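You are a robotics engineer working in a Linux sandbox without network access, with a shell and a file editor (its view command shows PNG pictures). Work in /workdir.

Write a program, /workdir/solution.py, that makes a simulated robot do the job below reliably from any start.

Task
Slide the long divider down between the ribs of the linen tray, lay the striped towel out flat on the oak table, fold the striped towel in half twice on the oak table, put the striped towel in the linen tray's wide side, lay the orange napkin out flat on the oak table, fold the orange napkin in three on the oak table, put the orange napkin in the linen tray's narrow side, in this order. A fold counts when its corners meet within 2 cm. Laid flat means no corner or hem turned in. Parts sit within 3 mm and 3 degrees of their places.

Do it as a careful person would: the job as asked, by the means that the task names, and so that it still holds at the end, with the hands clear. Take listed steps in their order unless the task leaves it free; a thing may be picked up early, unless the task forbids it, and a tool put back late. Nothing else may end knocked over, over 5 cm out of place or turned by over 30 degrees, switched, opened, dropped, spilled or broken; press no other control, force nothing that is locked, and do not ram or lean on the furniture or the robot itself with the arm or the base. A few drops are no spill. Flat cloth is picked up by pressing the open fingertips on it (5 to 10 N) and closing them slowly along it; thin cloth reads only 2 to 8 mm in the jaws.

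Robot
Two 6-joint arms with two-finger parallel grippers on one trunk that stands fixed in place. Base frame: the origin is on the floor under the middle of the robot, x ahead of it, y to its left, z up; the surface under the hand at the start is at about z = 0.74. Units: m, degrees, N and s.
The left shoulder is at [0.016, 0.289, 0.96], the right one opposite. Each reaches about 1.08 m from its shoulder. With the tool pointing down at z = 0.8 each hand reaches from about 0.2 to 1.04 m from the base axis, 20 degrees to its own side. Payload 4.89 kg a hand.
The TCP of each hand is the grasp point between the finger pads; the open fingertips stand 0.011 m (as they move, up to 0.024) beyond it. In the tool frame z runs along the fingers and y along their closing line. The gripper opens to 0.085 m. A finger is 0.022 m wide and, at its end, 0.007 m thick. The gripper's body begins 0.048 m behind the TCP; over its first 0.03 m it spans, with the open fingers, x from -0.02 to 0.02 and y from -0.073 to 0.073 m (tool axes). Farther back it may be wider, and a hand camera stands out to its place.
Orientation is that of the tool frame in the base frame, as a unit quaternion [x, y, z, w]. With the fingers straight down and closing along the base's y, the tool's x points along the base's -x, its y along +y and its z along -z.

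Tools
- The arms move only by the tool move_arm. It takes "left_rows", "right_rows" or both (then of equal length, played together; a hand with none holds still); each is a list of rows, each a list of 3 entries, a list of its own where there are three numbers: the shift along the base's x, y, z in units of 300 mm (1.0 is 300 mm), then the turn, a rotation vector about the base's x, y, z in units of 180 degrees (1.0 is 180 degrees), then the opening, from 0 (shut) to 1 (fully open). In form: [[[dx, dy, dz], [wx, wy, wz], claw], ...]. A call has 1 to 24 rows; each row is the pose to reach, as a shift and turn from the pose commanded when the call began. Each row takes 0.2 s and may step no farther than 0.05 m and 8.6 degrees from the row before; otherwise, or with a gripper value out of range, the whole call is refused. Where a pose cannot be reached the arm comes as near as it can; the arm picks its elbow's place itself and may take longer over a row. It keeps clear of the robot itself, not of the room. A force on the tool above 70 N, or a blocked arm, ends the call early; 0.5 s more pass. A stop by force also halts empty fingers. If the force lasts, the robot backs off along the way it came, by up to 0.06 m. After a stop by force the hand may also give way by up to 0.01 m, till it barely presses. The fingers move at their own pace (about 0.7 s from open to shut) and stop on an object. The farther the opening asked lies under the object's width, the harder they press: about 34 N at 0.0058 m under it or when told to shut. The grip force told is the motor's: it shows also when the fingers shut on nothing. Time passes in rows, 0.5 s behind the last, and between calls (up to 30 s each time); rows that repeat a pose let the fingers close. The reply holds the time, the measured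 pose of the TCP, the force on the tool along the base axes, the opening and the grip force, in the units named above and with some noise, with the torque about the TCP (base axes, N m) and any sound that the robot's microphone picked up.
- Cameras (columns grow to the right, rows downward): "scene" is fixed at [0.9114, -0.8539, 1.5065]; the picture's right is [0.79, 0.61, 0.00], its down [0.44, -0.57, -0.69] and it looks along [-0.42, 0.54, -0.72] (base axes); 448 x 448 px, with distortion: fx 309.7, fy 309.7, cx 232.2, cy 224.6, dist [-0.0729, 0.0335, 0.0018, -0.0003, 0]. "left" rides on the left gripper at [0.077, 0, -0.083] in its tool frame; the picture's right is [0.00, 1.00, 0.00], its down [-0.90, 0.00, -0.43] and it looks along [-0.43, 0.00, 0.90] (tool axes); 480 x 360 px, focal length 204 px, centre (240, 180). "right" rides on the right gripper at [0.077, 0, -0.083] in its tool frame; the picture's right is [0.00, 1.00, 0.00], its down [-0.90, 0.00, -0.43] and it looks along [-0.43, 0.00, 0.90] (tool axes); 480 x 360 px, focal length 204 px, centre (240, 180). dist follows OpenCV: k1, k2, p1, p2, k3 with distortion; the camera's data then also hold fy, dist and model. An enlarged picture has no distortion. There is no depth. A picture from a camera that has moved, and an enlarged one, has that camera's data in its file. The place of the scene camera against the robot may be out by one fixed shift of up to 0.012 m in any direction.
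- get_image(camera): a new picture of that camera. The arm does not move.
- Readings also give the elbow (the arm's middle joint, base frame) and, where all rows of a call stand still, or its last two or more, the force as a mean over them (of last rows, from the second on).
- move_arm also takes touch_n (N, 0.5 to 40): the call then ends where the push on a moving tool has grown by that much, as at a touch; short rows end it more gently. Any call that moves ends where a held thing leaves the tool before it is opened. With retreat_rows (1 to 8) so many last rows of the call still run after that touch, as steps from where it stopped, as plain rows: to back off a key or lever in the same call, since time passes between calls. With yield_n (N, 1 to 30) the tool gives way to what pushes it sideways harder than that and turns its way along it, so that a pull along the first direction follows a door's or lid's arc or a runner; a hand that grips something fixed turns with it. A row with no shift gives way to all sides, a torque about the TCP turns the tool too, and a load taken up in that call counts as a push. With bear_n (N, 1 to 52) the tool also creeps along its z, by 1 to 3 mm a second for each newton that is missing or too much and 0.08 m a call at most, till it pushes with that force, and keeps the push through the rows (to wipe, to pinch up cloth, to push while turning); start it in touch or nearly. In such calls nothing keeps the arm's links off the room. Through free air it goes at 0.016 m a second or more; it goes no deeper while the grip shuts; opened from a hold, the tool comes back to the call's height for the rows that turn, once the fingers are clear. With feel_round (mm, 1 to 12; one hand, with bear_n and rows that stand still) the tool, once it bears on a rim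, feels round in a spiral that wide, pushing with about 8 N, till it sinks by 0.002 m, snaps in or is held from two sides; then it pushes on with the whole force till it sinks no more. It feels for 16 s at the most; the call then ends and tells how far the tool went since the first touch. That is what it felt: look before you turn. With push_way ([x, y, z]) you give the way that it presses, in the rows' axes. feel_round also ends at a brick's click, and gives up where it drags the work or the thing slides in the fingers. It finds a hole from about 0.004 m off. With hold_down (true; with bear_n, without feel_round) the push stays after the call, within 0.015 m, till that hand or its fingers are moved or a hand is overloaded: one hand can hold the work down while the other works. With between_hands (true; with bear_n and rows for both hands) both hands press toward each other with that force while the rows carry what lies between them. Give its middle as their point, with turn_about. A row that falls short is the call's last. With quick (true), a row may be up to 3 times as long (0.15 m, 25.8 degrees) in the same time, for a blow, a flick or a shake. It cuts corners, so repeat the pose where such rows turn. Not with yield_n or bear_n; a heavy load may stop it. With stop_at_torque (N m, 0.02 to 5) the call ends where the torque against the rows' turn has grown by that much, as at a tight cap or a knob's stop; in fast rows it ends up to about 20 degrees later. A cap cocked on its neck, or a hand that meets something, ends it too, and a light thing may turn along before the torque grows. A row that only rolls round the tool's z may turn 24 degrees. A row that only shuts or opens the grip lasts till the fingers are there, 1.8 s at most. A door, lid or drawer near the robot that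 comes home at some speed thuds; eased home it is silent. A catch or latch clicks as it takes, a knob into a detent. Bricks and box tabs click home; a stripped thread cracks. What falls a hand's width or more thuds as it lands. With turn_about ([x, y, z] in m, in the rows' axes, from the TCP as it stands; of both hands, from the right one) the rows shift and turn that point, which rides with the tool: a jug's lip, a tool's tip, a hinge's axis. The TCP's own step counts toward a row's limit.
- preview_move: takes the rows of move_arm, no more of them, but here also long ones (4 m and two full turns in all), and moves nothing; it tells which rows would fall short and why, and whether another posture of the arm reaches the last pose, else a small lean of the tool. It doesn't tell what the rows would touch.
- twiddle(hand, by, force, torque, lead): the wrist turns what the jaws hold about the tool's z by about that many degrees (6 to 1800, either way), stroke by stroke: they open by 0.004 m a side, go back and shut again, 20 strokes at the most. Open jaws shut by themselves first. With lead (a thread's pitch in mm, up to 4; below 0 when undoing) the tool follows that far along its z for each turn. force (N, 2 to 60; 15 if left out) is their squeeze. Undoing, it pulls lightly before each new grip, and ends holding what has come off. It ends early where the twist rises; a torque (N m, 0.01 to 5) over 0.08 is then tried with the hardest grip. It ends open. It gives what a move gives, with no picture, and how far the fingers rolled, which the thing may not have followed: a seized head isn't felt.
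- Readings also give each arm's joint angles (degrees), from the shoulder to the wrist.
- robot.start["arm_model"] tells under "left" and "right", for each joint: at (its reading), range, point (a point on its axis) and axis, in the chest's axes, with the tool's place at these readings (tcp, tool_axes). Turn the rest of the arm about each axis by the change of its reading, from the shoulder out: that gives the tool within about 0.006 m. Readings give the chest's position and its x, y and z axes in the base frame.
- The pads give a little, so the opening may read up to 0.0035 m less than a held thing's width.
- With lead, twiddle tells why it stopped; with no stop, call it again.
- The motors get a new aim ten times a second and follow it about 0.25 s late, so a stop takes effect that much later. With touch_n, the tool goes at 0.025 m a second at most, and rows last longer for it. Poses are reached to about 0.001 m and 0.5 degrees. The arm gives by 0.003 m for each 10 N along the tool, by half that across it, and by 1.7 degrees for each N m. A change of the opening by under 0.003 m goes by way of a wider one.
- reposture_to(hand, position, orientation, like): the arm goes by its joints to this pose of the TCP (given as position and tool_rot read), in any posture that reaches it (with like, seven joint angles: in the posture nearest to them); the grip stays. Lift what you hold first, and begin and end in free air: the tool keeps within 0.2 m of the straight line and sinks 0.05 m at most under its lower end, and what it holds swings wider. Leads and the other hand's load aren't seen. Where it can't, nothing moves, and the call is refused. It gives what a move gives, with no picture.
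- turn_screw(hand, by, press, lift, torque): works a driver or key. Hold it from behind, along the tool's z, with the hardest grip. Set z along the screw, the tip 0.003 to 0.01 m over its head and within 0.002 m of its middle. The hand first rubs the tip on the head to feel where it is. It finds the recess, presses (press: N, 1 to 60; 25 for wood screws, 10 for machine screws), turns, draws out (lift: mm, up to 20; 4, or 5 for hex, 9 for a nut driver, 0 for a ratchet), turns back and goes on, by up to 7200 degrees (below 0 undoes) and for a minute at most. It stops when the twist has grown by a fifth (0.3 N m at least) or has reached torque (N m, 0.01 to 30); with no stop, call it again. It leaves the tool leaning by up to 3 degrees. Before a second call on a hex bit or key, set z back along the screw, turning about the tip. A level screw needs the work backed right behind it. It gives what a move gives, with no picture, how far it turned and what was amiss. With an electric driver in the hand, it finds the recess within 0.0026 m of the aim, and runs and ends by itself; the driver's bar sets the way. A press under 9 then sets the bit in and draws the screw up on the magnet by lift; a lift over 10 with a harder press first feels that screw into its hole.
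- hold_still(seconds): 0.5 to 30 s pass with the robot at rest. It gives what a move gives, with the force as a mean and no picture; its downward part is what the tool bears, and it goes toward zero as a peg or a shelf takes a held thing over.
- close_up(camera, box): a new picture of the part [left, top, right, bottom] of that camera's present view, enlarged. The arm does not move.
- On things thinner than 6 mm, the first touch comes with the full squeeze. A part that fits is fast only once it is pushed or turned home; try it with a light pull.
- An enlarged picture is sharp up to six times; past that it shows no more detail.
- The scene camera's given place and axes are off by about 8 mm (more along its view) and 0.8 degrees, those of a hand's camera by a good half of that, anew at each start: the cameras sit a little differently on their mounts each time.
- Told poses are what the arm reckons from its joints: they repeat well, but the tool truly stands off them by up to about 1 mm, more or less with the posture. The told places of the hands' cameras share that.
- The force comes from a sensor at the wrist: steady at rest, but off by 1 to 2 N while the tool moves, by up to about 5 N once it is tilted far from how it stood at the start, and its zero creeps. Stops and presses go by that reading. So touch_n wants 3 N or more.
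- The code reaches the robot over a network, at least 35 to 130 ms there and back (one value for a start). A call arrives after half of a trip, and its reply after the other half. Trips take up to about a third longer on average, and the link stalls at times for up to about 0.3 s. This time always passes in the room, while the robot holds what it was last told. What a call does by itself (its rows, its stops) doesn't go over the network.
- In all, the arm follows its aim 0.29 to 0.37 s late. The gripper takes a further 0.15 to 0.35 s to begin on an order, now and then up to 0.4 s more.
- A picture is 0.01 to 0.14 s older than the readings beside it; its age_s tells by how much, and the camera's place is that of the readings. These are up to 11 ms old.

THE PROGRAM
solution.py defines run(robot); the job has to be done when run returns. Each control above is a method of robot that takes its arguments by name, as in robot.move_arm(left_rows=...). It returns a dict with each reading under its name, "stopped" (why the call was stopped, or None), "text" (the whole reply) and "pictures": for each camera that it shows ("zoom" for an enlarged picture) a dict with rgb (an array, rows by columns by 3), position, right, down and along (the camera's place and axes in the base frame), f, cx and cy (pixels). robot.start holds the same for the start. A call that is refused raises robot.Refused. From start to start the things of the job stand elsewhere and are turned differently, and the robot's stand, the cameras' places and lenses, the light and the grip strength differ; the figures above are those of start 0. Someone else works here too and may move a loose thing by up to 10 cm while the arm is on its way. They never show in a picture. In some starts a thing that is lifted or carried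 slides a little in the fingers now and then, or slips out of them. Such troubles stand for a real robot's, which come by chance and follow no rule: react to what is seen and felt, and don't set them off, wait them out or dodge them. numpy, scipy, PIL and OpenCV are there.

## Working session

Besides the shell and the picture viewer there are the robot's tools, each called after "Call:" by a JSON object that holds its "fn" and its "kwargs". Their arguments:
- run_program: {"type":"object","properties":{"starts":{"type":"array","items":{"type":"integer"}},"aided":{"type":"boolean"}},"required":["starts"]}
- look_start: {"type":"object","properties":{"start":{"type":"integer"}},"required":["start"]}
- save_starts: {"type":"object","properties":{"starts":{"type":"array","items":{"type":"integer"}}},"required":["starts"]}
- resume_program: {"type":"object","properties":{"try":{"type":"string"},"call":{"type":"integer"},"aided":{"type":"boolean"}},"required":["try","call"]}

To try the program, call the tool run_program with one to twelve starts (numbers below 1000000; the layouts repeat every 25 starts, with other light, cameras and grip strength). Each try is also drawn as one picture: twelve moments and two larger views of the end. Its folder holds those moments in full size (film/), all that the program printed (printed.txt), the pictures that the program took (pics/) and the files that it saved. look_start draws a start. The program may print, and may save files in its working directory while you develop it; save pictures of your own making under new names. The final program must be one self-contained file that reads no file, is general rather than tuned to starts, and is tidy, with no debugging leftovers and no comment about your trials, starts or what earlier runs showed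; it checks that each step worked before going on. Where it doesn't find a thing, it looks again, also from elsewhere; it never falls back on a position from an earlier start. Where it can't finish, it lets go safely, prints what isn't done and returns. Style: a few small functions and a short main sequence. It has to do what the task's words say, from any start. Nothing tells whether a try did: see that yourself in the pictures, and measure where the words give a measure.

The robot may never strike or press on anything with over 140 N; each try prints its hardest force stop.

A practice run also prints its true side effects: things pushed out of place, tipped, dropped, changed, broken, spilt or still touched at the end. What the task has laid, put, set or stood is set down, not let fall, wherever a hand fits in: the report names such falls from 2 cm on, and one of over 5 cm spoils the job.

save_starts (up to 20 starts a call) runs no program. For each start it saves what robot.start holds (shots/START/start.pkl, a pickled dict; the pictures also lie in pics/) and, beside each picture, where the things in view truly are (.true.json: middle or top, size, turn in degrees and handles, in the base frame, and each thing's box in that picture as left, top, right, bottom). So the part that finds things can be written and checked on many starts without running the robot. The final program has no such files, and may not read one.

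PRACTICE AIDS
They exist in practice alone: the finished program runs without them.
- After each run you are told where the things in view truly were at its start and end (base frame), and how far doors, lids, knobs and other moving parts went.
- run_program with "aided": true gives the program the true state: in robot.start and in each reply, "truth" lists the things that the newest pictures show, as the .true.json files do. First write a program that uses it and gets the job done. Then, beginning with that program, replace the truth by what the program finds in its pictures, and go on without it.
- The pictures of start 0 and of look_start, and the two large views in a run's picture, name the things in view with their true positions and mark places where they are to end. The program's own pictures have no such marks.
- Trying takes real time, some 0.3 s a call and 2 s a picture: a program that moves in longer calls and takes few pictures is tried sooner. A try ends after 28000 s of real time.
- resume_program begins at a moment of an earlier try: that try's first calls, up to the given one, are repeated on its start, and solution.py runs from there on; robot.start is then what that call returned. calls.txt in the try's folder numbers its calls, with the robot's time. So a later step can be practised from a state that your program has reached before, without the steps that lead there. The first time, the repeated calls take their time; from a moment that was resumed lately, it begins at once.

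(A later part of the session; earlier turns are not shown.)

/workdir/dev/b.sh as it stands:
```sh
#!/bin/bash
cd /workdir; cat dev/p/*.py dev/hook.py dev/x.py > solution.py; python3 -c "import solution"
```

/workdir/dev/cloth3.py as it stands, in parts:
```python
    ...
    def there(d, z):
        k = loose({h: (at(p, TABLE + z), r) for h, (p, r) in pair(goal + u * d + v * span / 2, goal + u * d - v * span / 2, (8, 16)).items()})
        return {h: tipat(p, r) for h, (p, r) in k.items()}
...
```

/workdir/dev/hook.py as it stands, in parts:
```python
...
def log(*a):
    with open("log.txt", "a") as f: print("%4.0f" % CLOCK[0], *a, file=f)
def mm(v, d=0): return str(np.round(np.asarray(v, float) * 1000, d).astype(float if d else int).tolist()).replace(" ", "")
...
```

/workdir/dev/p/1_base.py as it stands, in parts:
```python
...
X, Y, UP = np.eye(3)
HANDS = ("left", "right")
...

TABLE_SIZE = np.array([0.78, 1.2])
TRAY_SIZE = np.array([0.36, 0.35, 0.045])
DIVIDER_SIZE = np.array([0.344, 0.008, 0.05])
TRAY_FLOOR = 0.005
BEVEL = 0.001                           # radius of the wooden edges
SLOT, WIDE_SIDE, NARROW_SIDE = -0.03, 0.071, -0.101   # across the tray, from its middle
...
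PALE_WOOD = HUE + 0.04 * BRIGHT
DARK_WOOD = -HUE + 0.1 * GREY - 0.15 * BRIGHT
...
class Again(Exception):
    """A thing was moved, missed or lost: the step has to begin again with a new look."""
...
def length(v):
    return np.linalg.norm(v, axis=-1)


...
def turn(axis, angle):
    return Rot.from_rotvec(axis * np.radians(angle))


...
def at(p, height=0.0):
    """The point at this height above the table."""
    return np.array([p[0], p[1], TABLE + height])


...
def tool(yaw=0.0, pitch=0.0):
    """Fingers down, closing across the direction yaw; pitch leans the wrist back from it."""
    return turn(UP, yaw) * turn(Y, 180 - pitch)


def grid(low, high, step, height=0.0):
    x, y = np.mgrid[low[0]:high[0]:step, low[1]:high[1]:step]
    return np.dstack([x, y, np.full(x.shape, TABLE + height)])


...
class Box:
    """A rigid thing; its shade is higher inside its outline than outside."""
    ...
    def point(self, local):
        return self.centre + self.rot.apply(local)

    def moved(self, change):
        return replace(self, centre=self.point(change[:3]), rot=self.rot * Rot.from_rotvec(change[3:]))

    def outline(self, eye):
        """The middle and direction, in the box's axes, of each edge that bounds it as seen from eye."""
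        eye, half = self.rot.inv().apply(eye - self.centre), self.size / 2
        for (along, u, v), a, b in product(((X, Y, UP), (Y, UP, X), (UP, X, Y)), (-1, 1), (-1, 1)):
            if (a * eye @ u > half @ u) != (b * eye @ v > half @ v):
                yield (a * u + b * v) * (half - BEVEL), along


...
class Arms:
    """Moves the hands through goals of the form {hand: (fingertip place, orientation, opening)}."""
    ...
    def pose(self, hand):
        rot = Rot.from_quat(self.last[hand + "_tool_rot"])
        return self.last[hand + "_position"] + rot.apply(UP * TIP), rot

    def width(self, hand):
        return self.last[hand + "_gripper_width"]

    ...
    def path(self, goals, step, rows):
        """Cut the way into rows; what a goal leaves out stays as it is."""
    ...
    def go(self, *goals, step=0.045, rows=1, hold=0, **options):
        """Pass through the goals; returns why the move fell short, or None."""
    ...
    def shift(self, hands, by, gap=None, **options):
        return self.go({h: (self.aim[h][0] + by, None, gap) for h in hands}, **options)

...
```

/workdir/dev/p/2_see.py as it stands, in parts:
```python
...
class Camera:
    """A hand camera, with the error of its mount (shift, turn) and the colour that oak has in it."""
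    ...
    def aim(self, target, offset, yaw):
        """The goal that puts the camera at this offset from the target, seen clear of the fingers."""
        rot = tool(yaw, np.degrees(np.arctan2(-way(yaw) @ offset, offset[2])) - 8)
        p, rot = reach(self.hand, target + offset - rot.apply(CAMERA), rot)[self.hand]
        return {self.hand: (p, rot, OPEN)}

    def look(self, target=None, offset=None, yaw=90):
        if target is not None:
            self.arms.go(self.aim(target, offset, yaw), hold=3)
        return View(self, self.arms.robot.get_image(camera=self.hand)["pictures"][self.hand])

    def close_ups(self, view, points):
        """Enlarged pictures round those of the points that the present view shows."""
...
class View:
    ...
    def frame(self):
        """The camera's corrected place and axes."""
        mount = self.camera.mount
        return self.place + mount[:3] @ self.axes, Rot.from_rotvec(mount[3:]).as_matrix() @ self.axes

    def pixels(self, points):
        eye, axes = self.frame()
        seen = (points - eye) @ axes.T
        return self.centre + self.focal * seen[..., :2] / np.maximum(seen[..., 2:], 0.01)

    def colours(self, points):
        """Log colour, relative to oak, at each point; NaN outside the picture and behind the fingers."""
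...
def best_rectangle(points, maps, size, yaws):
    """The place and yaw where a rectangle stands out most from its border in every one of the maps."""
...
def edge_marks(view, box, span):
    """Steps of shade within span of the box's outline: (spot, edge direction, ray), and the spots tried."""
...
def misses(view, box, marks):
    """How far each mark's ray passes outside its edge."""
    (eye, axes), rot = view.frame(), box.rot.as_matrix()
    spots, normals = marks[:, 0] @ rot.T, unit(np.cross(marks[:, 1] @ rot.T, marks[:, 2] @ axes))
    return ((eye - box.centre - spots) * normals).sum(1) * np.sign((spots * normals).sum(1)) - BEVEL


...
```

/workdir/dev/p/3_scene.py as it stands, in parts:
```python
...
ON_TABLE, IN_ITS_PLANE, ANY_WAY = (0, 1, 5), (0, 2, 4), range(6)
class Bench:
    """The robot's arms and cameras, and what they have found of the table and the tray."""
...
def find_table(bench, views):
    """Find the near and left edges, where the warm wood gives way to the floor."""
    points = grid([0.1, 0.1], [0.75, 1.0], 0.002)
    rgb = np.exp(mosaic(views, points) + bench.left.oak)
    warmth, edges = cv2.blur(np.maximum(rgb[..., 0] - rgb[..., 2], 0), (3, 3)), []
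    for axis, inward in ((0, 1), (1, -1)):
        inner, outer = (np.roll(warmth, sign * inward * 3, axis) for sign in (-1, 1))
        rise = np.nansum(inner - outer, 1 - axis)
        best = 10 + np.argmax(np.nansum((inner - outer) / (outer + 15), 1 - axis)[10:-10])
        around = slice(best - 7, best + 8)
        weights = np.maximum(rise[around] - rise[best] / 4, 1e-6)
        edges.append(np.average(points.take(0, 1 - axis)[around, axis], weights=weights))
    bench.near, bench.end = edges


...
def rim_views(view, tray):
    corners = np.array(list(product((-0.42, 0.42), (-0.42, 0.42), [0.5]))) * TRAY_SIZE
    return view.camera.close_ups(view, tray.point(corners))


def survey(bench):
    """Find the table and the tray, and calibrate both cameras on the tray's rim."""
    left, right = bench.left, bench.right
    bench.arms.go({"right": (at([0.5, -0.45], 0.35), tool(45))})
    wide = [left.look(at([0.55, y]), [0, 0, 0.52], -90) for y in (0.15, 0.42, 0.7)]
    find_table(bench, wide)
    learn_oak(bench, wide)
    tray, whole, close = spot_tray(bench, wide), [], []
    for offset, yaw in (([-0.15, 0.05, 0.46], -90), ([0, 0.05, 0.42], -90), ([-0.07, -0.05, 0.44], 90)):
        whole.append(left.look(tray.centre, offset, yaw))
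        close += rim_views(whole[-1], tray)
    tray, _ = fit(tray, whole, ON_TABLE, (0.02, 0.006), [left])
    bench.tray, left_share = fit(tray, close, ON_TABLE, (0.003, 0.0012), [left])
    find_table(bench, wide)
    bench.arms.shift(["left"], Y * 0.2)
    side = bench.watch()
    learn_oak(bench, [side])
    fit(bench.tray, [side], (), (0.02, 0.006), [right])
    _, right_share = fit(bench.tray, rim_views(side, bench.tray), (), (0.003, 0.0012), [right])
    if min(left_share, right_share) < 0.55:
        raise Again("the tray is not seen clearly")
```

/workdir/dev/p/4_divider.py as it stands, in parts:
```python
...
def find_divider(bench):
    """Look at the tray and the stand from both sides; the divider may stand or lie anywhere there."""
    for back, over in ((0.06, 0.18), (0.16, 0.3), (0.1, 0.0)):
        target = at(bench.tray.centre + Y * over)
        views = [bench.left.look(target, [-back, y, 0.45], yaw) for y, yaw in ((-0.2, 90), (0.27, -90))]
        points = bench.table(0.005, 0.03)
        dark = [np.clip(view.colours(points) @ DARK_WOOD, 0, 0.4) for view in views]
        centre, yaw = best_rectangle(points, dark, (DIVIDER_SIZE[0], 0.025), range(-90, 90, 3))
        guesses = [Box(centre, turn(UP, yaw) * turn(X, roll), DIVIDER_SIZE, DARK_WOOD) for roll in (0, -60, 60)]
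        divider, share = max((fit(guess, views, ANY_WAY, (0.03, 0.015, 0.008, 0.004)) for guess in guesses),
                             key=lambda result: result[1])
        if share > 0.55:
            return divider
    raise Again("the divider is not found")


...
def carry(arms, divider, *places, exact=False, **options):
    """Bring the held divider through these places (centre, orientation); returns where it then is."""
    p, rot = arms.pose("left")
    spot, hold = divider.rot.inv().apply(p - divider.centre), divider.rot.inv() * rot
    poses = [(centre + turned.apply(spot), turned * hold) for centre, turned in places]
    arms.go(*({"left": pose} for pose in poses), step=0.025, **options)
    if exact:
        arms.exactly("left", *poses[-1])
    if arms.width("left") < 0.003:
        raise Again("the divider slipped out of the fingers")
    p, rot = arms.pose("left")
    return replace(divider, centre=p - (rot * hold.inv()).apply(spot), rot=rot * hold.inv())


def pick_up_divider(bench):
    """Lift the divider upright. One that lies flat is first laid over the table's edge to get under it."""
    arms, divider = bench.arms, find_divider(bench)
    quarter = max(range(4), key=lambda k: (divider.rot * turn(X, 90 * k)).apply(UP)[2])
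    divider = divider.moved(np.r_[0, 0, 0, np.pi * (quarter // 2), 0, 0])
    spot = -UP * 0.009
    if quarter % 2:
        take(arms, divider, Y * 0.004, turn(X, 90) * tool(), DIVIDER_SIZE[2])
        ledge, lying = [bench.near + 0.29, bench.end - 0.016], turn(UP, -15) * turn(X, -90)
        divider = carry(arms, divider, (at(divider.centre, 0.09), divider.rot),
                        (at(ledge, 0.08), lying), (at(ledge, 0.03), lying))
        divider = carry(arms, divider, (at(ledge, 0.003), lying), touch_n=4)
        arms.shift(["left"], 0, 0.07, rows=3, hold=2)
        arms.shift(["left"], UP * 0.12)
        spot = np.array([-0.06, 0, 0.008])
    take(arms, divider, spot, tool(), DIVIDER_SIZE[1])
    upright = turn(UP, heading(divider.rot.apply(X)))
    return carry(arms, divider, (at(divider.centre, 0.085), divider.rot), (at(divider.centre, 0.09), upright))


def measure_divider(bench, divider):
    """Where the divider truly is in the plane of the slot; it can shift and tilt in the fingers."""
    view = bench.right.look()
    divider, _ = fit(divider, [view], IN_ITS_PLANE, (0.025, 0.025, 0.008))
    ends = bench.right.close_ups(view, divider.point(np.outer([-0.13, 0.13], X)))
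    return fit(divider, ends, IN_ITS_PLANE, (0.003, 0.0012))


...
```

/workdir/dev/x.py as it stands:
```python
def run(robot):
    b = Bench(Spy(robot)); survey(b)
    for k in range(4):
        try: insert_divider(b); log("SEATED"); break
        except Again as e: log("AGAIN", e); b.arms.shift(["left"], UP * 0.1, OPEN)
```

Call:
{"fn": "run_program", "kwargs": {"starts": [0,4,9,22], "aided": true}}

```text
start 0: the program ran to its end; ended at 199 s after 205 calls; force stops 0; side effects: none; picture: runs/045_start0/film.png
truly, at the start (base frame, m): linen tray middle [0.591, 0.185, 0.762], turned -92.0 degrees; long divider middle [0.626, 0.418, 0.777], turned 0.0 degrees; striped towel middle [0.74, -0.418, 0.745], its own corners [[0.664, -0.275, 0.741], [0.654, -0.558, 0.741], [0.855, -0.56, 0.741], [0.835, -0.274, 0.741]], 48% lying open; oak table top [0.58, 0.02, 0.74], turned -90.0 degrees; linen tray's wide side top [0.593, 0.256, 0.745], turned -92.0 degrees; orange napkin middle [0.71, -0.145, 0.748], its own corners [[0.571, -0.144, 0.742], [0.812, -0.228, 0.741], [0.861, -0.111, 0.741], [0.604, -0.048, 0.741]], 45% lying open; linen tray's narrow side top [0.589, 0.084, 0.745], turned -92.0 degrees; divider stand middle [0.626, 0.418, 0.755], turned 0.0 degrees
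truly, at the end (base frame, m): linen tray middle [0.591, 0.185, 0.762], turned -92.0 degrees; long divider middle [0.555, 0.151, 0.792], turned -1.0 degrees; striped towel middle [0.74, -0.418, 0.745], its own corners [[0.664, -0.275, 0.741], [0.654, -0.558, 0.741], [0.855, -0.56, 0.741], [0.835, -0.274, 0.741]], 48% lying open; oak table top [0.58, 0.02, 0.74], turned -90.0 degrees; linen tray's wide side top [0.593, 0.256, 0.745], turned -92.0 degrees; orange napkin middle [0.71, -0.145, 0.748], its own corners [[0.571, -0.144, 0.742], [0.812, -0.228, 0.741], [0.861, -0.111, 0.741], [0.604, -0.048, 0.741]], 45% lying open; linen tray's narrow side top [0.589, 0.084, 0.745], turned -92.0 degrees

start 4: the program ran to its end; ended at 111 s after 73 calls; force stops 0; side effects: none; picture: runs/045_start4/film.png
truly, at the start (base frame, m): linen tray middle [0.746, 0.24, 0.762], turned -91.0 degrees; long divider middle [0.795, 0.512, 0.777], turned 10.0 degrees; striped towel middle [0.93, -0.379, 0.745], its own corners [[0.862, -0.232, 0.741], [0.837, -0.514, 0.741], [1.039, -0.526, 0.741], [1.032, -0.241, 0.741]], 48% lying open; oak table top [0.73, 0.07, 0.74], turned -90.0 degrees; linen tray's wide side top [0.747, 0.311, 0.745], turned -91.0 degrees; orange napkin middle [0.899, -0.093, 0.744], its own corners [[0.763, -0.097, 0.741], [1.018, -0.153, 0.741], [1.043, -0.027, 0.741], [0.78, -0.009, 0.741]], 52% lying open; linen tray's narrow side top [0.745, 0.139, 0.745], turned -91.0 degrees
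truly, at the end (base frame, m): linen tray middle [0.746, 0.24, 0.762], turned -91.0 degrees; long divider middle [0.795, 0.512, 0.777], turned 10.0 degrees; striped towel middle [0.93, -0.379, 0.745], its own corners [[0.862, -0.232, 0.741], [0.837, -0.514, 0.741], [1.039, -0.526, 0.741], [1.032, -0.241, 0.741]], 48% lying open; oak table top [0.73, 0.07, 0.74], turned -90.0 degrees; linen tray's wide side top [0.747, 0.311, 0.745], turned -91.0 degrees; orange napkin middle [0.899, -0.093, 0.744], its own corners [[0.763, -0.097, 0.741], [1.018, -0.153, 0.741], [1.043, -0.027, 0.741], [0.78, -0.009, 0.741]], 52% lying open; linen tray's narrow side top [0.745, 0.139, 0.745], turned -91.0 degrees

start 9: the program ran to its end; ended at 160 s after 92 calls; force stops 0; side effects: none; picture: runs/045_start9/film.png
truly, at the start (base frame, m): linen tray middle [0.712, 0.38, 0.762], turned -92.0 degrees; long divider middle [0.732, 0.618, 0.777], turned 0.0 degrees; striped towel middle [0.886, -0.227, 0.745], its own corners [[0.815, -0.082, 0.741], [0.799, -0.368, 0.741], [1.001, -0.37, 0.741], [0.983, -0.084, 0.741]], 49% lying open; oak table top [0.68, 0.22, 0.74], turned -90.0 degrees; linen tray's wide side top [0.715, 0.451, 0.745], turned -92.0 degrees; orange napkin middle [0.83, 0.066, 0.747], its own corners [[0.714, -0.011, 0.742], [0.962, 0.057, 0.741], [0.935, 0.179, 0.741], [0.689, 0.085, 0.741]], 46% lying open; linen tray's narrow side top [0.708, 0.279, 0.745], turned -92.0 degrees
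truly, at the end (base frame, m): linen tray middle [0.712, 0.38, 0.762], turned -92.0 degrees; long divider middle [0.732, 0.618, 0.777], turned 0.0 degrees; striped towel middle [0.886, -0.227, 0.745], its own corners [[0.815, -0.082, 0.741], [0.799, -0.368, 0.741], [1.001, -0.37, 0.741], [0.983, -0.084, 0.741]], 49% lying open; oak table top [0.68, 0.22, 0.74], turned -90.0 degrees; linen tray's wide side top [0.715, 0.451, 0.745], turned -92.0 degrees; orange napkin middle [0.83, 0.066, 0.747], its own corners [[0.714, -0.011, 0.742], [0.962, 0.057, 0.741], [0.935, 0.179, 0.741], [0.689, 0.085, 0.741]], 46% lying open; linen tray's narrow side top [0.708, 0.279, 0.745], turned -92.0 degrees

start 22: the program ran to its end; ended at 126 s after 77 calls; force stops 0; side effects: none; picture: runs/045_start22/film.png
truly, at the start (base frame, m): linen tray middle [0.605, 0.287, 0.762], turned -89.0 degrees; long divider middle [0.656, 0.569, 0.777], turned -16.0 degrees; striped towel middle [0.717, -0.331, 0.745], its own corners [[0.639, -0.19, 0.741], [0.636, -0.474, 0.741], [0.839, -0.468, 0.741], [0.805, -0.183, 0.741]], 48% lying open; oak table top [0.58, 0.12, 0.74], turned -90.0 degrees; linen tray's wide side top [0.605, 0.358, 0.745], turned -89.0 degrees; orange napkin middle [0.76, -0.059, 0.744], its own corners [[0.623, -0.048, 0.741], [0.87, -0.133, 0.741], [0.91, -0.01, 0.741], [0.652, 0.039, 0.741]], 52% lying open; linen tray's narrow side top [0.607, 0.187, 0.745], turned -89.0 degrees; folded yellow t-shirt middle [0.665, -0.655, 0.771], turned -89.0 degrees; folded yellow t-shirt middle [0.675, -0.651, 0.75], turned -91.0 degrees
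truly, at the end (base frame, m): linen tray middle [0.605, 0.287, 0.762], turned -89.0 degrees; long divider middle [0.656, 0.569, 0.777], turned -16.0 degrees; striped towel middle [0.717, -0.331, 0.745], its own corners [[0.639, -0.19, 0.741], [0.636, -0.474, 0.741], [0.839, -0.468, 0.741], [0.805, -0.183, 0.741]], 48% lying open; oak table top [0.58, 0.12, 0.74], turned -90.0 degrees; linen tray's wide side top [0.605, 0.358, 0.745], turned -89.0 degrees; orange napkin middle [0.76, -0.059, 0.744], its own corners [[0.623, -0.048, 0.741], [0.87, -0.133, 0.741], [0.91, -0.01, 0.741], [0.652, 0.039, 0.741]], 52% lying open; linen tray's narrow side top [0.607, 0.187, 0.745], turned -89.0 degrees
```

```bash
cd /workdir; for s in 0 4; do echo == $s; cat runs/045_start$s/log.txt | cut -c1-170 | head -50; done
```

```text
== 0
  11 fit T 3 3 12 [591.2,179.4] -1.61 0.87
  25 fit T 18 3 6 [590.2,185.5] -1.74 0.97 [0.4,-0.8,-2.9,-9.0,2.3,-0.8]
  25 fit T 18 12 1 [590.7,185.7] -1.63 0.96 [-0.6,-3.0,-5.7,-2.1,0.5,-0.7]
  31 fit T 19 1 6 [590.7,185.7] -1.63 0.98 [2.6,-0.4,-6.4,-13.7,4.3,0.1]
  31 fit T 23 4 1 [590.7,185.7] -1.63 0.64 [-3.3,-6.7,-14.8,2.9,-3.0,-13.3]
  31 table [179.3,630.3] [0.58, 0.02, 0.74] [0.591, 0.185, 0.762]
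  40 fit D 25 2 4 [-383.5,230.8,32.5][-15.1,2.69,-90.27] 0.53
  40 fit D 25 2 4 [-210.0,191.8,240.7][-37.85,4.19,-91.33] 0.61
  40 fit D 25 2 4 [-416.1,222.8,9.6][45.71,0.14,-88.89] 0.73
  54 AGAIN the divider is not gripped
  58   ! left hand out of reach, approached as far as the arm can: row 13 (row 13: joint 6 at its end (1 is at the shoulder); short by 0.01 m and 5.0 degrees)
  63 fit D 27 2 4 [-418.3,368.3,-10.5][-22.03,1.18,-88.48] 0.51
  63 fit D 27 2 4 [-431.6,323.5,-31.0][-57.25,4.94,-92.26] 0.62
  63 fit D 27 2 4 [-424.9,379.2,1.8][58.09,2.66,-90.66] 0.56
  66   ! left hand out of reach, approached as far as the arm can: row 7 (row 7: joint 6 at its end (1 is at the shoulder); short by 0.028 m and 2.0 degrees)
  67   ! left hand out of reach, approached as far as the arm can: row 1 (row 1: joint 6 at its end (1 is at the shoulder); short by 0.035 m and 0.0 degrees)
  70   ! left hand out of reach, approached as far as the arm can: row 1 (row 1: joint 6 at its end (1 is at the shoulder); short by 0.036 m and 0.0 degrees)
  70 AGAIN the divider is not gripped
  72   ! left hand out of reach, approached as far as the arm can: row 3 (row 3: joint 6 at its end (1 is at the shoulder); short by 0.013 m and 8.0 degrees)
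  75 fit D 29 2 4 [31.2,265.4,5.6][-10.48,2.3,0.28] 0.69
  75 fit D 29 2 4 [44.1,262.9,5.7][-39.87,-3.46,3.0] 0.47
  75 fit D 29 2 4 [31.4,265.2,5.2][-10.54,2.85,-0.07] 0.71
  87 carry [31.4,265.2,60.7][-0.28,-0.09,-0.72] 8.1
  88 fit T 30 1 6 [590.8,181.6] -1.81 0.76
  88 fit T 34 4 1 [590.6,180.0] -1.62 0.56
  92 carry [0.2,-0.4,60.6][-0.16,-0.09,-0.62] 8.1
  92 fit D 35 1 8 [-1.7,-0.4,61.4][-0.16,-1.98,-0.61] 0.98
  92 fit D 37 2 1 [0.2,-0.4,61.5][-0.16,-2.2,-0.61] 0.88
  97 carry [-0.0,0.0,43.5][-0.21,0.2,-0.15] 8.1
  98   ! stopped in row 1 (left hand): the force on the tool changed by as much as was asked; the commanded pose now lies on the row's line, as far along as th
  98 fit D 38 1 8 [-1.7,0.0,34.6][-0.21,1.6,-0.15] 0.91
  98 fit D 40 2 1 [-3.6,0.0,34.8][-0.21,1.3,-0.15] 0.88
 100 carry [-4.8,-0.1,65.2][-0.21,1.3,-0.26] 8.1
 100 fit D 41 1 8 [-1.9,-0.1,65.7][-0.21,1.34,-0.27] 0.91
 100 fit D 43 2 1 [0.6,-0.1,64.9][-0.21,1.26,-0.26] 0.85
 104 carry [-0.7,0.8,44.1][0.05,0.12,0.19] 8.1
 106   ! stopped in row 1 (left hand): the force on the tool changed by as much as was asked; the commanded pose now lies on the row's line, as far along as th
 106 fit D 44 1 8 [-3.4,0.8,34.0][0.05,1.85,0.19] 0.94
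 106 fit D 46 2 1 [-1.0,0.8,33.7][0.05,1.77,0.19] 0.88
 107 carry [-0.7,0.9,64.0][-0.06,0.97,0.19] 8.1
 107 fit D 47 1 8 [-1.5,0.9,65.1][-0.06,1.34,0.19] 0.94
 107 fit D 49 2 1 [-0.2,0.9,64.8][-0.06,1.04,0.19] 0.88
 112 carry [0.4,0.4,44.4][0.19,0.02,-0.27] 8.1
 114   ! stopped in row 1 (left hand): the force on the tool changed by as much as was asked; the commanded pose now lies on the row's line, as far along as th
 114 fit D 50 1 8 [-1.9,0.3,34.2][0.19,1.44,-0.27] 0.94
 114 fit D 52 2 1 [-4.1,0.4,34.4][0.19,1.24,-0.27] 0.86
 115 carry [-5.6,0.5,63.8][-0.03,1.01,-0.16] 8.1
 115 fit D 53 1 8 [-3.6,0.5,64.8][-0.03,1.28,-0.16] 0.94
 115 fit D 55 2 1 [-5.3,0.5,64.5][-0.03,1.12,-0.16] 0.86
 120 carry [0.1,-0.4,44.2][0.2,0.21,0.3] 8.1
== 4
  11 fit T 3 3 12 [738.9,229.1] -0.38 0.87
  24 fit T 18 3 6 [745.9,238.2] -0.65 0.98 [3.2,-2.7,-4.6,-12.9,-5.5,-4.1]
  24 fit T 18 12 1 [746.3,237.6] -0.85 0.98 [4.7,-5.5,-8.4,-4.3,-1.5,-7.8]
  31 fit T 19 1 6 [746.3,237.6] -0.85 0.94 [-2.5,-2.7,3.2,-3.7,7.6,-2.6]
  31 fit T 23 4 1 [746.3,237.6] -0.85 0.95 [-1.0,-5.3,1.2,5.0,10.1,-0.3]
  31 table [330.3,678.0] [0.73, 0.07, 0.74] [0.746, 0.24, 0.762]
  40 fit D 25 2 4 [-377.9,341.5,42.5][-22.29,-23.7,-68.9] 0.68
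  40 fit D 25 2 4 [-432.3,273.3,-18.9][-75.32,-7.75,-82.96] 0.61
  40 fit D 25 2 4 [-433.9,273.2,-20.5][103.62,-8.28,-82.52] 0.61
  52 AGAIN the divider is not gripped
  66 fit D 27 2 4 [-391.9,235.6,24.2][-15.89,7.94,-95.4] 0.57
  66 fit D 27 2 4 [-397.7,250.4,20.0][-67.39,13.72,-100.06] 0.62
  66 fit D 27 2 4 [-438.9,264.1,-31.1][-23.43,-39.01,-49.43] 0.54
  70   ! left hand out of reach, approached as far as the arm can: row 10 (row 10: the arm would meet the robot's body; short by 0.01 m and 1.0 degrees)
  72   ! left hand out of reach, approached as far as the arm can: row 1 (row 1: the arm would meet the robot's body; short by 0.017 m and 0.0 degrees)
  75   ! left hand out of reach, approached as far as the arm can: row 1 (row 1: the arm would meet the robot's body; short by 0.031 m and 0.0 degrees)
  75 AGAIN the divider is not gripped
  78   ! left hand out of reach, approached as far as the arm can: row 7 (row 7: joint 6 at its end (1 is at the shoulder); short by 0.015 m and 7.0 degrees)
  81 fit D 29 2 4 [-419.1,276.0,-7.7][-11.51,-1.09,-88.86] 0.58
  81 fit D 29 2 4 [-444.6,309.0,-35.8][-71.88,-1.97,-88.61] 0.59
  81 fit D 29 2 4 [-419.2,281.1,-7.2][-10.72,-1.55,-88.62] 0.62
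  94 AGAIN the divider is not gripped
  98   ! left hand out of reach, approached as far as the arm can: row 11 (row 11: joint 6 at its end (1 is at the shoulder); short by 0.018 m and 8.0 degrees)
 102 fit D 31 2 4 [-244.4,85.1,205.9][-45.77,32.99,-121.27] 0.00
 102 fit D 31 2 4 [-381.3,192.5,38.8][-63.25,13.3,-100.2] 0.57
 102 fit D 31 2 4 [-414.5,297.7,15.9][46.59,-29.39,-62.92] 0.50
 106   ! left hand out of reach, approached as far as the arm can: row 11 (row 11: the arm would meet the robot's body; short by 0.017 m and 0.0 degrees)
 107   ! left hand out of reach, approached as far as the arm can: row 1 (row 1: the arm would meet the robot's body; short by 0.044 m and 0.0 degrees)
 110   ! left hand out of reach, approached as far as the arm can: row 2 (row 2: the arm would meet the robot's body; short by 0.035 m and 0.0 degrees)
 110 AGAIN the divider is not gripped
```

```bash
cd /workdir && cat > dev/off.py <<'E'
import pickle,glob,time,os,sys
exec(''.join(open(f).read() for f in sorted(glob.glob('dev/p/*.py'))))
np.set_printoptions(precision=1,suppress=True,linewidth=200)
def load(run,k=None):
    D=[pickle.load(open(f,'rb')) for f in sorted(glob.glob(f'runs/{run}/p[0-9]*.pkl'))]
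    b=Bench.__new__(Bench); b.left,b.right=Camera(None,'left'),Camera(None,'right'); c=D[min(24,len(D)-1) if k is None else k]['cal']
    b.near,b.end=c['near'],c['end']; b.tray=Box(c['tray'][0],Rot.from_quat(c['tray'][1]),TRAY_SIZE,PALE_WOOD)
    for h in HANDS: getattr(b,h).mount,getattr(b,h).oak=c[h]
    return b,[View(getattr(b,d['cam']),d['pic']) for d in D],D
def draw(v,box=None,span=0.003,g=1):
    a=np.ascontiguousarray((255*(v.rgb/255)**g).astype(np.uint8)[...,::-1])
    if box is None: return a
    for c,al in box.outline(v.frame()[0]):
        p=v.pixels(box.point(c+np.outer(np.linspace(-.5,.5,40),al*box.size)))
        for q in p: cv2.circle(a,tuple(np.clip(q*16,-1e5,1e5).astype(int)),8,(255,255,0),-1,cv2.LINE_AA,4)
    for m in edge_marks(v,box,span)[0]:
        cv2.circle(a,tuple(((v.centre+v.focal*m[2,:2]/m[2,2])*16).astype(int)),16,(0,0,255),-1,cv2.LINE_AA,4)
    return a
def sheet(ims,cols,sc=1):
    ims=list(ims)
    while len(ims)%cols: ims.append(ims[0]*0)
    cv2.imwrite('/tmp/a.png',cv2.resize(np.vstack([np.hstack(ims[i:i+cols]) for i in range(0,len(ims),cols)]),None,fx=sc,fy=sc,interpolation=cv2.INTER_AREA))
if os.path.exists('/tmp/a.png'): os.remove('/tmp/a.png')
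E
cat > /tmp/t.py <<'E'
exec(open('dev/off.py').read())
for s in (0,4,9,22):
    b,V,D=load(f'045_start{s}')
    for ks in (range(4,8),range(9,13),range(14,18),range(19,23)):
        R={}
        for k in ks:
            m,_=edge_marks(V[k],b.tray,0.004)
            for q,e in zip(m,misses(V[k],b.tray,m)): R.setdefault(tuple(np.sign(q[0]*(1-q[1])).astype(int).tolist()),[]).append(e*1e3)
        print(s,' '.join('%s:%.1f±%.1f(%d)'%(''.join('0+-'[i] for i in k),np.median(v),np.std(v),len(v)) for k,v in sorted(R.items())))
b,V,D=load('045_start0'); sheet([draw(V[k],b.tray,g=.7) for k in (9,10,11,18,19,20,21,22,36)],3,.9)
E
python3 /tmp/t.py
```

```text
0 -0+:0.1±0.2(13) 0-+:0.1±0.2(18) 0++:0.1±0.1(15) +0+:-0.2±0.1(12)
0 -0+:-0.0±0.1(13) 0-+:-0.0±0.1(13) 0++:-0.2±0.0(1) +0+:0.1±0.1(13)
0 -0+:-0.1±0.2(13) 0-+:0.0±0.1(14) 0++:0.2±0.3(17) +0+:-0.1±0.2(14)
0 --0:2.0±0.0(2) -0+:-0.1±0.1(15) 0++:-0.1±0.9(21) +0+:0.0±0.1(14)
4 -0+:-0.2±0.1(13) 0-+:0.1±0.1(18) 0++:0.1±0.2(14) +0+:-0.0±0.1(13)
4 -0+:-0.0±0.1(13) 0-+:-0.0±0.1(17) +0+:0.2±0.4(13)
4 -0+:-0.1±0.1(12) 0-+:0.0±0.1(14) 0++:0.0±0.2(8) +0+:-0.1±0.2(12)
4 --0:-0.5±0.0(1) -0+:0.0±0.1(16) 0++:0.0±0.2(21) +-0:0.2±0.0(1) +0+:0.0±0.1(15)
9 -0+:-0.0±0.1(13) 0-+:0.1±0.1(18) 0++:0.1±0.1(15) +0+:-0.0±0.1(12)
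9 -0+:-0.0±0.1(13) 0-+:-0.0±0.0(13) 0++:-0.0±0.1(6) +0+:0.1±0.1(12)
9 -0+:-0.1±0.1(13) 0-+:0.2±0.0(4) 0++:0.0±0.2(18) +0+:-0.1±0.1(13)
9 --0:-0.9±0.0(1) -0+:0.0±0.1(15) 0++:-0.0±0.6(20) +-0:-0.5±0.0(1) +0+:0.0±0.1(15)
22 -0+:0.6±0.2(13) 0-+:0.1±0.1(18) 0++:0.1±0.1(15) +0+:-0.2±0.1(13)
22 -0+:-0.2±0.1(12) 0-+:-0.0±0.2(7) +0+:0.1±0.1(12)
22 -0+:0.0±0.2(13) 0-+:-0.1±0.1(8) 0++:0.2±0.3(18) +0+:0.0±0.1(13)
22 --0:-0.4±0.0(1) -0+:0.0±0.1(15) 0++:0.0±0.2(17) +-0:0.0±0.0(1) +0+:0.0±0.1(14)
```

View /tmp/a.png

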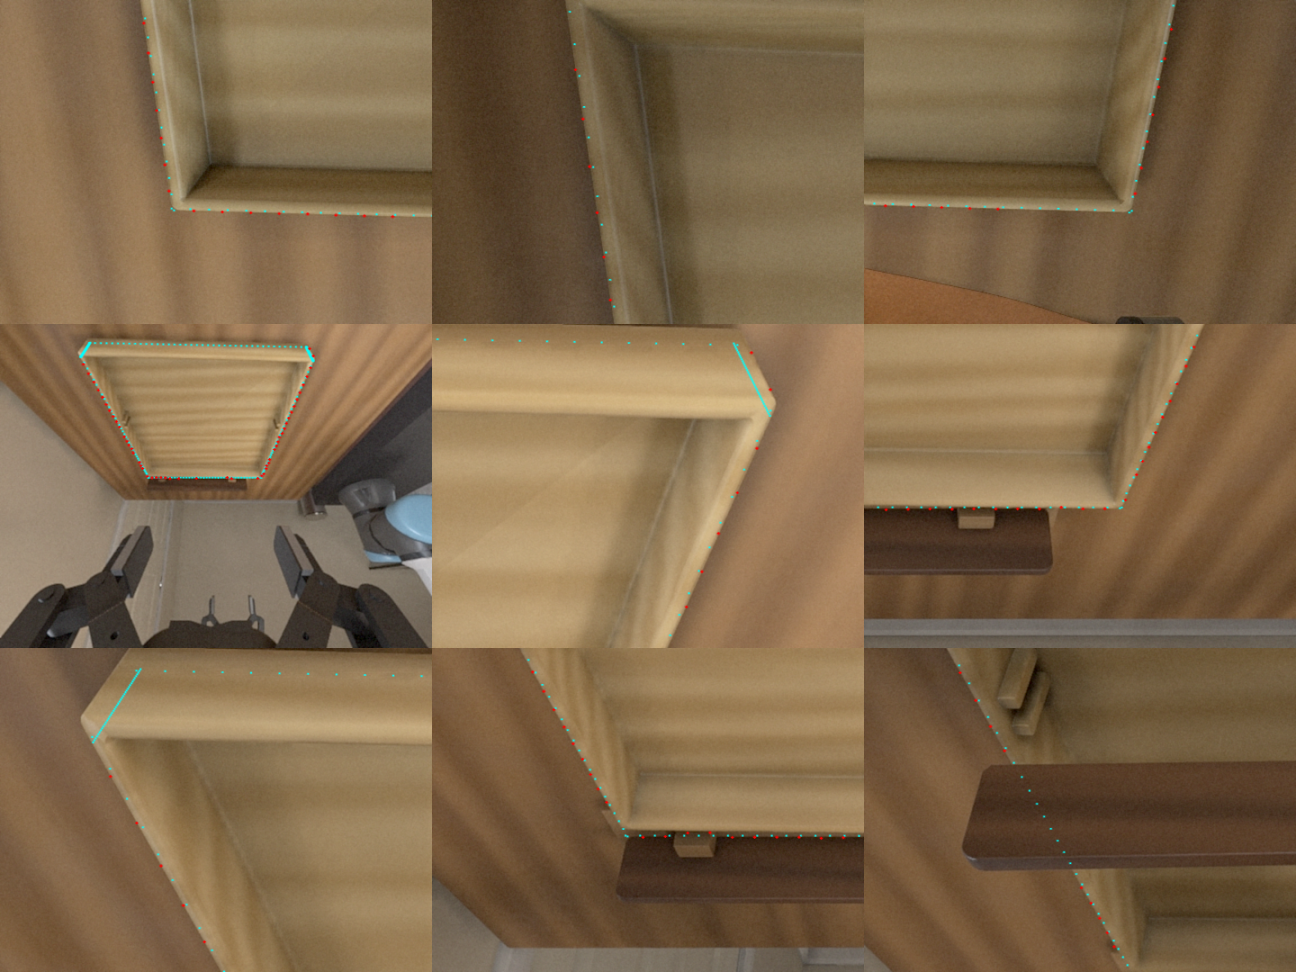

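```bash
cd /workdir && cat > dev/ed.py <<'E'
import glob
def sub(a,b,files='dev/p/*.py'):
    hits=[f for f in glob.glob(files) if a in open(f).read()]
    assert len(hits)==1 and open(hits[0]).read().count(a)==1,(a,hits)
    s=open(hits[0]).read(); open(hits[0],'w').write(s.replace(a,b))
def redef(name,new,files='dev/p/*.py'):
    import re
    for f in glob.glob(files):
        s=open(f).read(); m=re.search(r'^( *)def %s\(.*?\n(?=\n*(?:\1[^ \n]|[^ \n]|\Z))'%name,s,re.S|re.M)
        if m: open(f,'w').write(s[:m.start()]+new.strip('\n')+'\n'+s[m.end():]); return
    raise KeyError(name)
E
python3 - <<'E'
exec(open('dev/ed.py').read())
sub('BEVEL = 0.001 ','BEVEL = 0.002 ')
sub('product((-0.42, 0.42), (-0.42, 0.42), [0.5])','product((-0.43, 0.43), (-0.46, 0.46), [0.1])')
sub('    bench.near, bench.end = edges','    bench.near, bench.end = edges[0] + MOULDING, edges[1] - MOULDING')
sub('TABLE_SIZE = np.array([0.78, 1.2])','TABLE_SIZE, MOULDING = np.array([0.78, 1.2]), 0.01   # the flat top, and the edge round it')
redef('table','''
    def table(self, step, height=0.0, margin=0.0):
        """A grid over the table, this far in from its edges."""
        low = np.array([self.near, self.end - TABLE_SIZE[1]])
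        return grid(low + margin, low + TABLE_SIZE - margin, step, height)
''')
sub('bench.table(0.005, 0.03)','bench.table(0.005, 0.03, 0.035)')
sub('''    bench.tray, left_share = fit(tray, close, ON_TABLE, (0.003, 0.0012), [left])
''','''    tray, left_share = fit(tray, close, ON_TABLE, (0.003, 0.0012), [left])
    bench.arms.go({"left": (at(tray.point(Y * SLOT), 0.15), tray.rot * tool())}, hold=4)
    low = left.close_ups(left.look(), tray.point(TRAY_SIZE * [[-0.1, -0.5, 0.5], [0.05, 0.5, 0.5], [0.5, -0.1, 0.5]]))
    bench.tray, _ = fit(tray, low, (0, 1), (0.004, 0.0012))
''')
sub('bench.arms.shift(["left"], Y * 0.2)','bench.arms.shift(["left"], Y * 0.2 + UP * 0.2)')
sub('        if share > 0.55:\n            return divider','        if share > 0.55 and length(divider.centre - centre) < 0.07:\n            return divider')
sub('fit(divider, [view], IN_ITS_PLANE, (0.025, 0.025, 0.008))','fit(divider, [view], IN_ITS_PLANE, (0.025, 0.015, 0.008))')
sub('fit(divider, ends, IN_ITS_PLANE, (0.003, 0.0012))','fit(divider, ends, IN_ITS_PLANE, (0.008, 0.004))')
E
cat >> dev/x.py <<'E'
def exactly(self, hand, p, rot):
    self.go({hand: (p, rot)}, step=0.01, hold=2); out = []
    def err(): q, r = self.pose(hand); out.append(mm(q - p, 1) + mm((r * rot.inv()).as_rotvec() * 0.172, 1))
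    err(); self.go({hand: (p, rot)}, hold=3); err()
    for _ in range(3):
        (aim_p, aim_rot, _), (now_p, now_rot) = self.aim[hand], self.pose(hand)
        self.go({hand: (aim_p + (p - now_p) * 0.6, Rot.from_rotvec((rot * now_rot.inv()).as_rotvec() * 0.6) * aim_rot)}, hold=2); err()
    log("ex", *out)
Arms.exactly = exactly
E
cat > /tmp/t.py <<'E'
exec(open('dev/off.py').read())
ims=[]
for s in (0,4,9,22):
    b,V,D=load(f'045_start{s}'); it=iter(V[23:25]); b.left.look=lambda *a:next(it); T={x['name']:x for x in D[23]['truth']}; d=T['long divider']
    _f=fit
    def fit(*a): r=_f(*a); print('%.2f'%r[1],(r[0].centre-d['centre'])*1e3,r[0].rot.as_euler('xyz',degrees=True)-[0,0,d['yaw']],end=' '); return r
    try: q=find_divider(b)
    except Exception as e: q=None
    fit=_f; print((b.tray.centre-T['linen tray']['centre'])*1e3); ims+=[draw(v,q,.004,.6)[:200,80:400] for v in V[23:25]]
sheet(ims,4,1)
E
python3 /tmp/t.py
```

```text
0.61 [ 0.8  1.7 -3.1] [-9.3 -0.3  0. ] 0.55 [ 1.6 -1.9 -9. ] [-45.2  -0.1   0.1] 0.57 [  1.2  12.3 -14. ] [65.2 -0.   0. ] [-0.3  0.7  0.5]
0.75 [ 1.5 -1.9 -1. ] [-1.   0.2 -0.1] 0.60 [ 9.1 -5.5 -8. ] [-50.2   0.1  -0.1] 0.58 [ 1.1  6.4 -9.8] [66.7 -0.2 -0.2] [ 0.3 -2.4  0.5]
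0.81 [-0.9  4.7 -4. ] [ 3.7 -0.5 -0.4] 0.58 [ -1.4  -0.9 -13. ] [-58.7  -0.5  -0.4] 0.64 [  1.2  10.8 -11.4] [61.1 -0.7 -0.5] [-0.9  1.7  0.5]
0.75 [ 2.2  4.6 -5.1] [-1.3  0.3  0.3] 0.56 [ -1.    2.4 -10.5] [-30.7   0.3   0.3] 0.58 [  2.3  14.4 -15.5] [77.9  1.9  1.5] [1.7 1.1 0.5]
```

View /tmp/a.png

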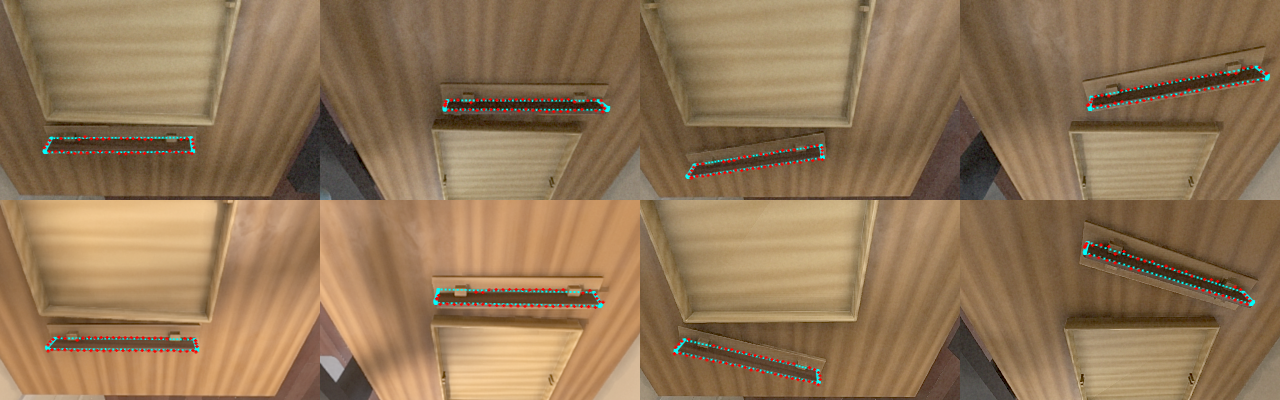

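```bash
cd /workdir && python3 - <<'E'
exec(open('dev/ed.py').read())
redef('find_divider','''
def end_views(view, divider):
    return view.camera.close_ups(view, divider.point(np.outer([-0.12, 0.12], X)))


def find_divider(bench):
    """Look at the tray and the stand from both sides; the divider may stand, lean or lie anywhere there."""
    points = bench.table(0.005, 0.03, 0.035)
    for back, over in ((0.06, 0.18), (0.14, 0.27), (0.1, 0.0)):
        dark, close = [], []
        for aside, yaw in ((-0.2, 90), (0.27, -90)):
            view = bench.left.look(at(bench.tray.centre + Y * over), [-back, aside, 0.45], yaw)
            dark.append(np.clip(view.colours(points) @ DARK_WOOD, 0, 0.4))
            centre, angle = best_rectangle(points, dark, (DIVIDER_SIZE[0], 0.025), range(-90, 90, 3))
            guess = Box(centre, turn(UP, angle), DIVIDER_SIZE, DARK_WOOD)
            close += end_views(view, guess)
        fits = [fit(guess.moved(np.r_[0, 0, 0, roll, 0, 0]), close, ANY_WAY, (0.025, 0.015, 0.008, 0.004))
                for roll in (0, -1, 1)]
        divider, share = max(fits, key=lambda result: result[1])
        if share > 0.5 and length(divider.centre - centre) < 0.07:
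            return divider
    raise Again("the divider is not found")
''')
sub('''    ends = bench.right.close_ups(view, divider.point(np.outer([-0.13, 0.13], X)))
    return fit(divider, ends,''','''    return fit(divider, end_views(view, divider),''')
sub('''    take(arms, divider, spot, tool(), DIVIDER_SIZE[1])
''','''    divider = take(arms, divider, spot, tool(), DIVIDER_SIZE[1])
''')
sub('''        take(arms, divider, Y * 0.004,''','''        divider = take(arms, divider, Y * 0.004,''')
redef('take','''
def in_hand(arms, spot, hold):
    """Where the divider is when the fingertips are at spot and the tool is turned as hold, in its axes."""
    p, rot = arms.pose("left")
    return Box(p - (rot * hold.inv()).apply(spot), rot * hold.inv(), DIVIDER_SIZE, DARK_WOOD)


def take(arms, divider, spot, hold, width):
    p, rot = divider.point(spot), divider.rot * hold
    back = rot.apply(-UP)
    arms.go({"left": (p + back * 0.07 + UP * 0.08, rot, width + 0.022)}, {"left": (p + back * 0.055,)})
    stop = arms.go({"left": (p,)}, touch_n=6)
    if not stop:
        arms.shift(["left"], 0, 0.0, rows=3, hold=3)
    if stop or abs(arms.width("left") - width) > 0.005:
        arms.shift(["left"], 0, width + 0.022, hold=2)
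        arms.shift(["left"], back * 0.08)
        raise Again("the divider is not gripped")
    return in_hand(arms, spot, hold)
''')
sub('''    p, rot = arms.pose("left")
    return replace(divider, centre=p - (rot * hold.inv()).apply(spot), rot=rot * hold.inv())''','''    return in_hand(arms, spot, hold)''')
E
bash dev/b.sh
```

```text
(no output)
```

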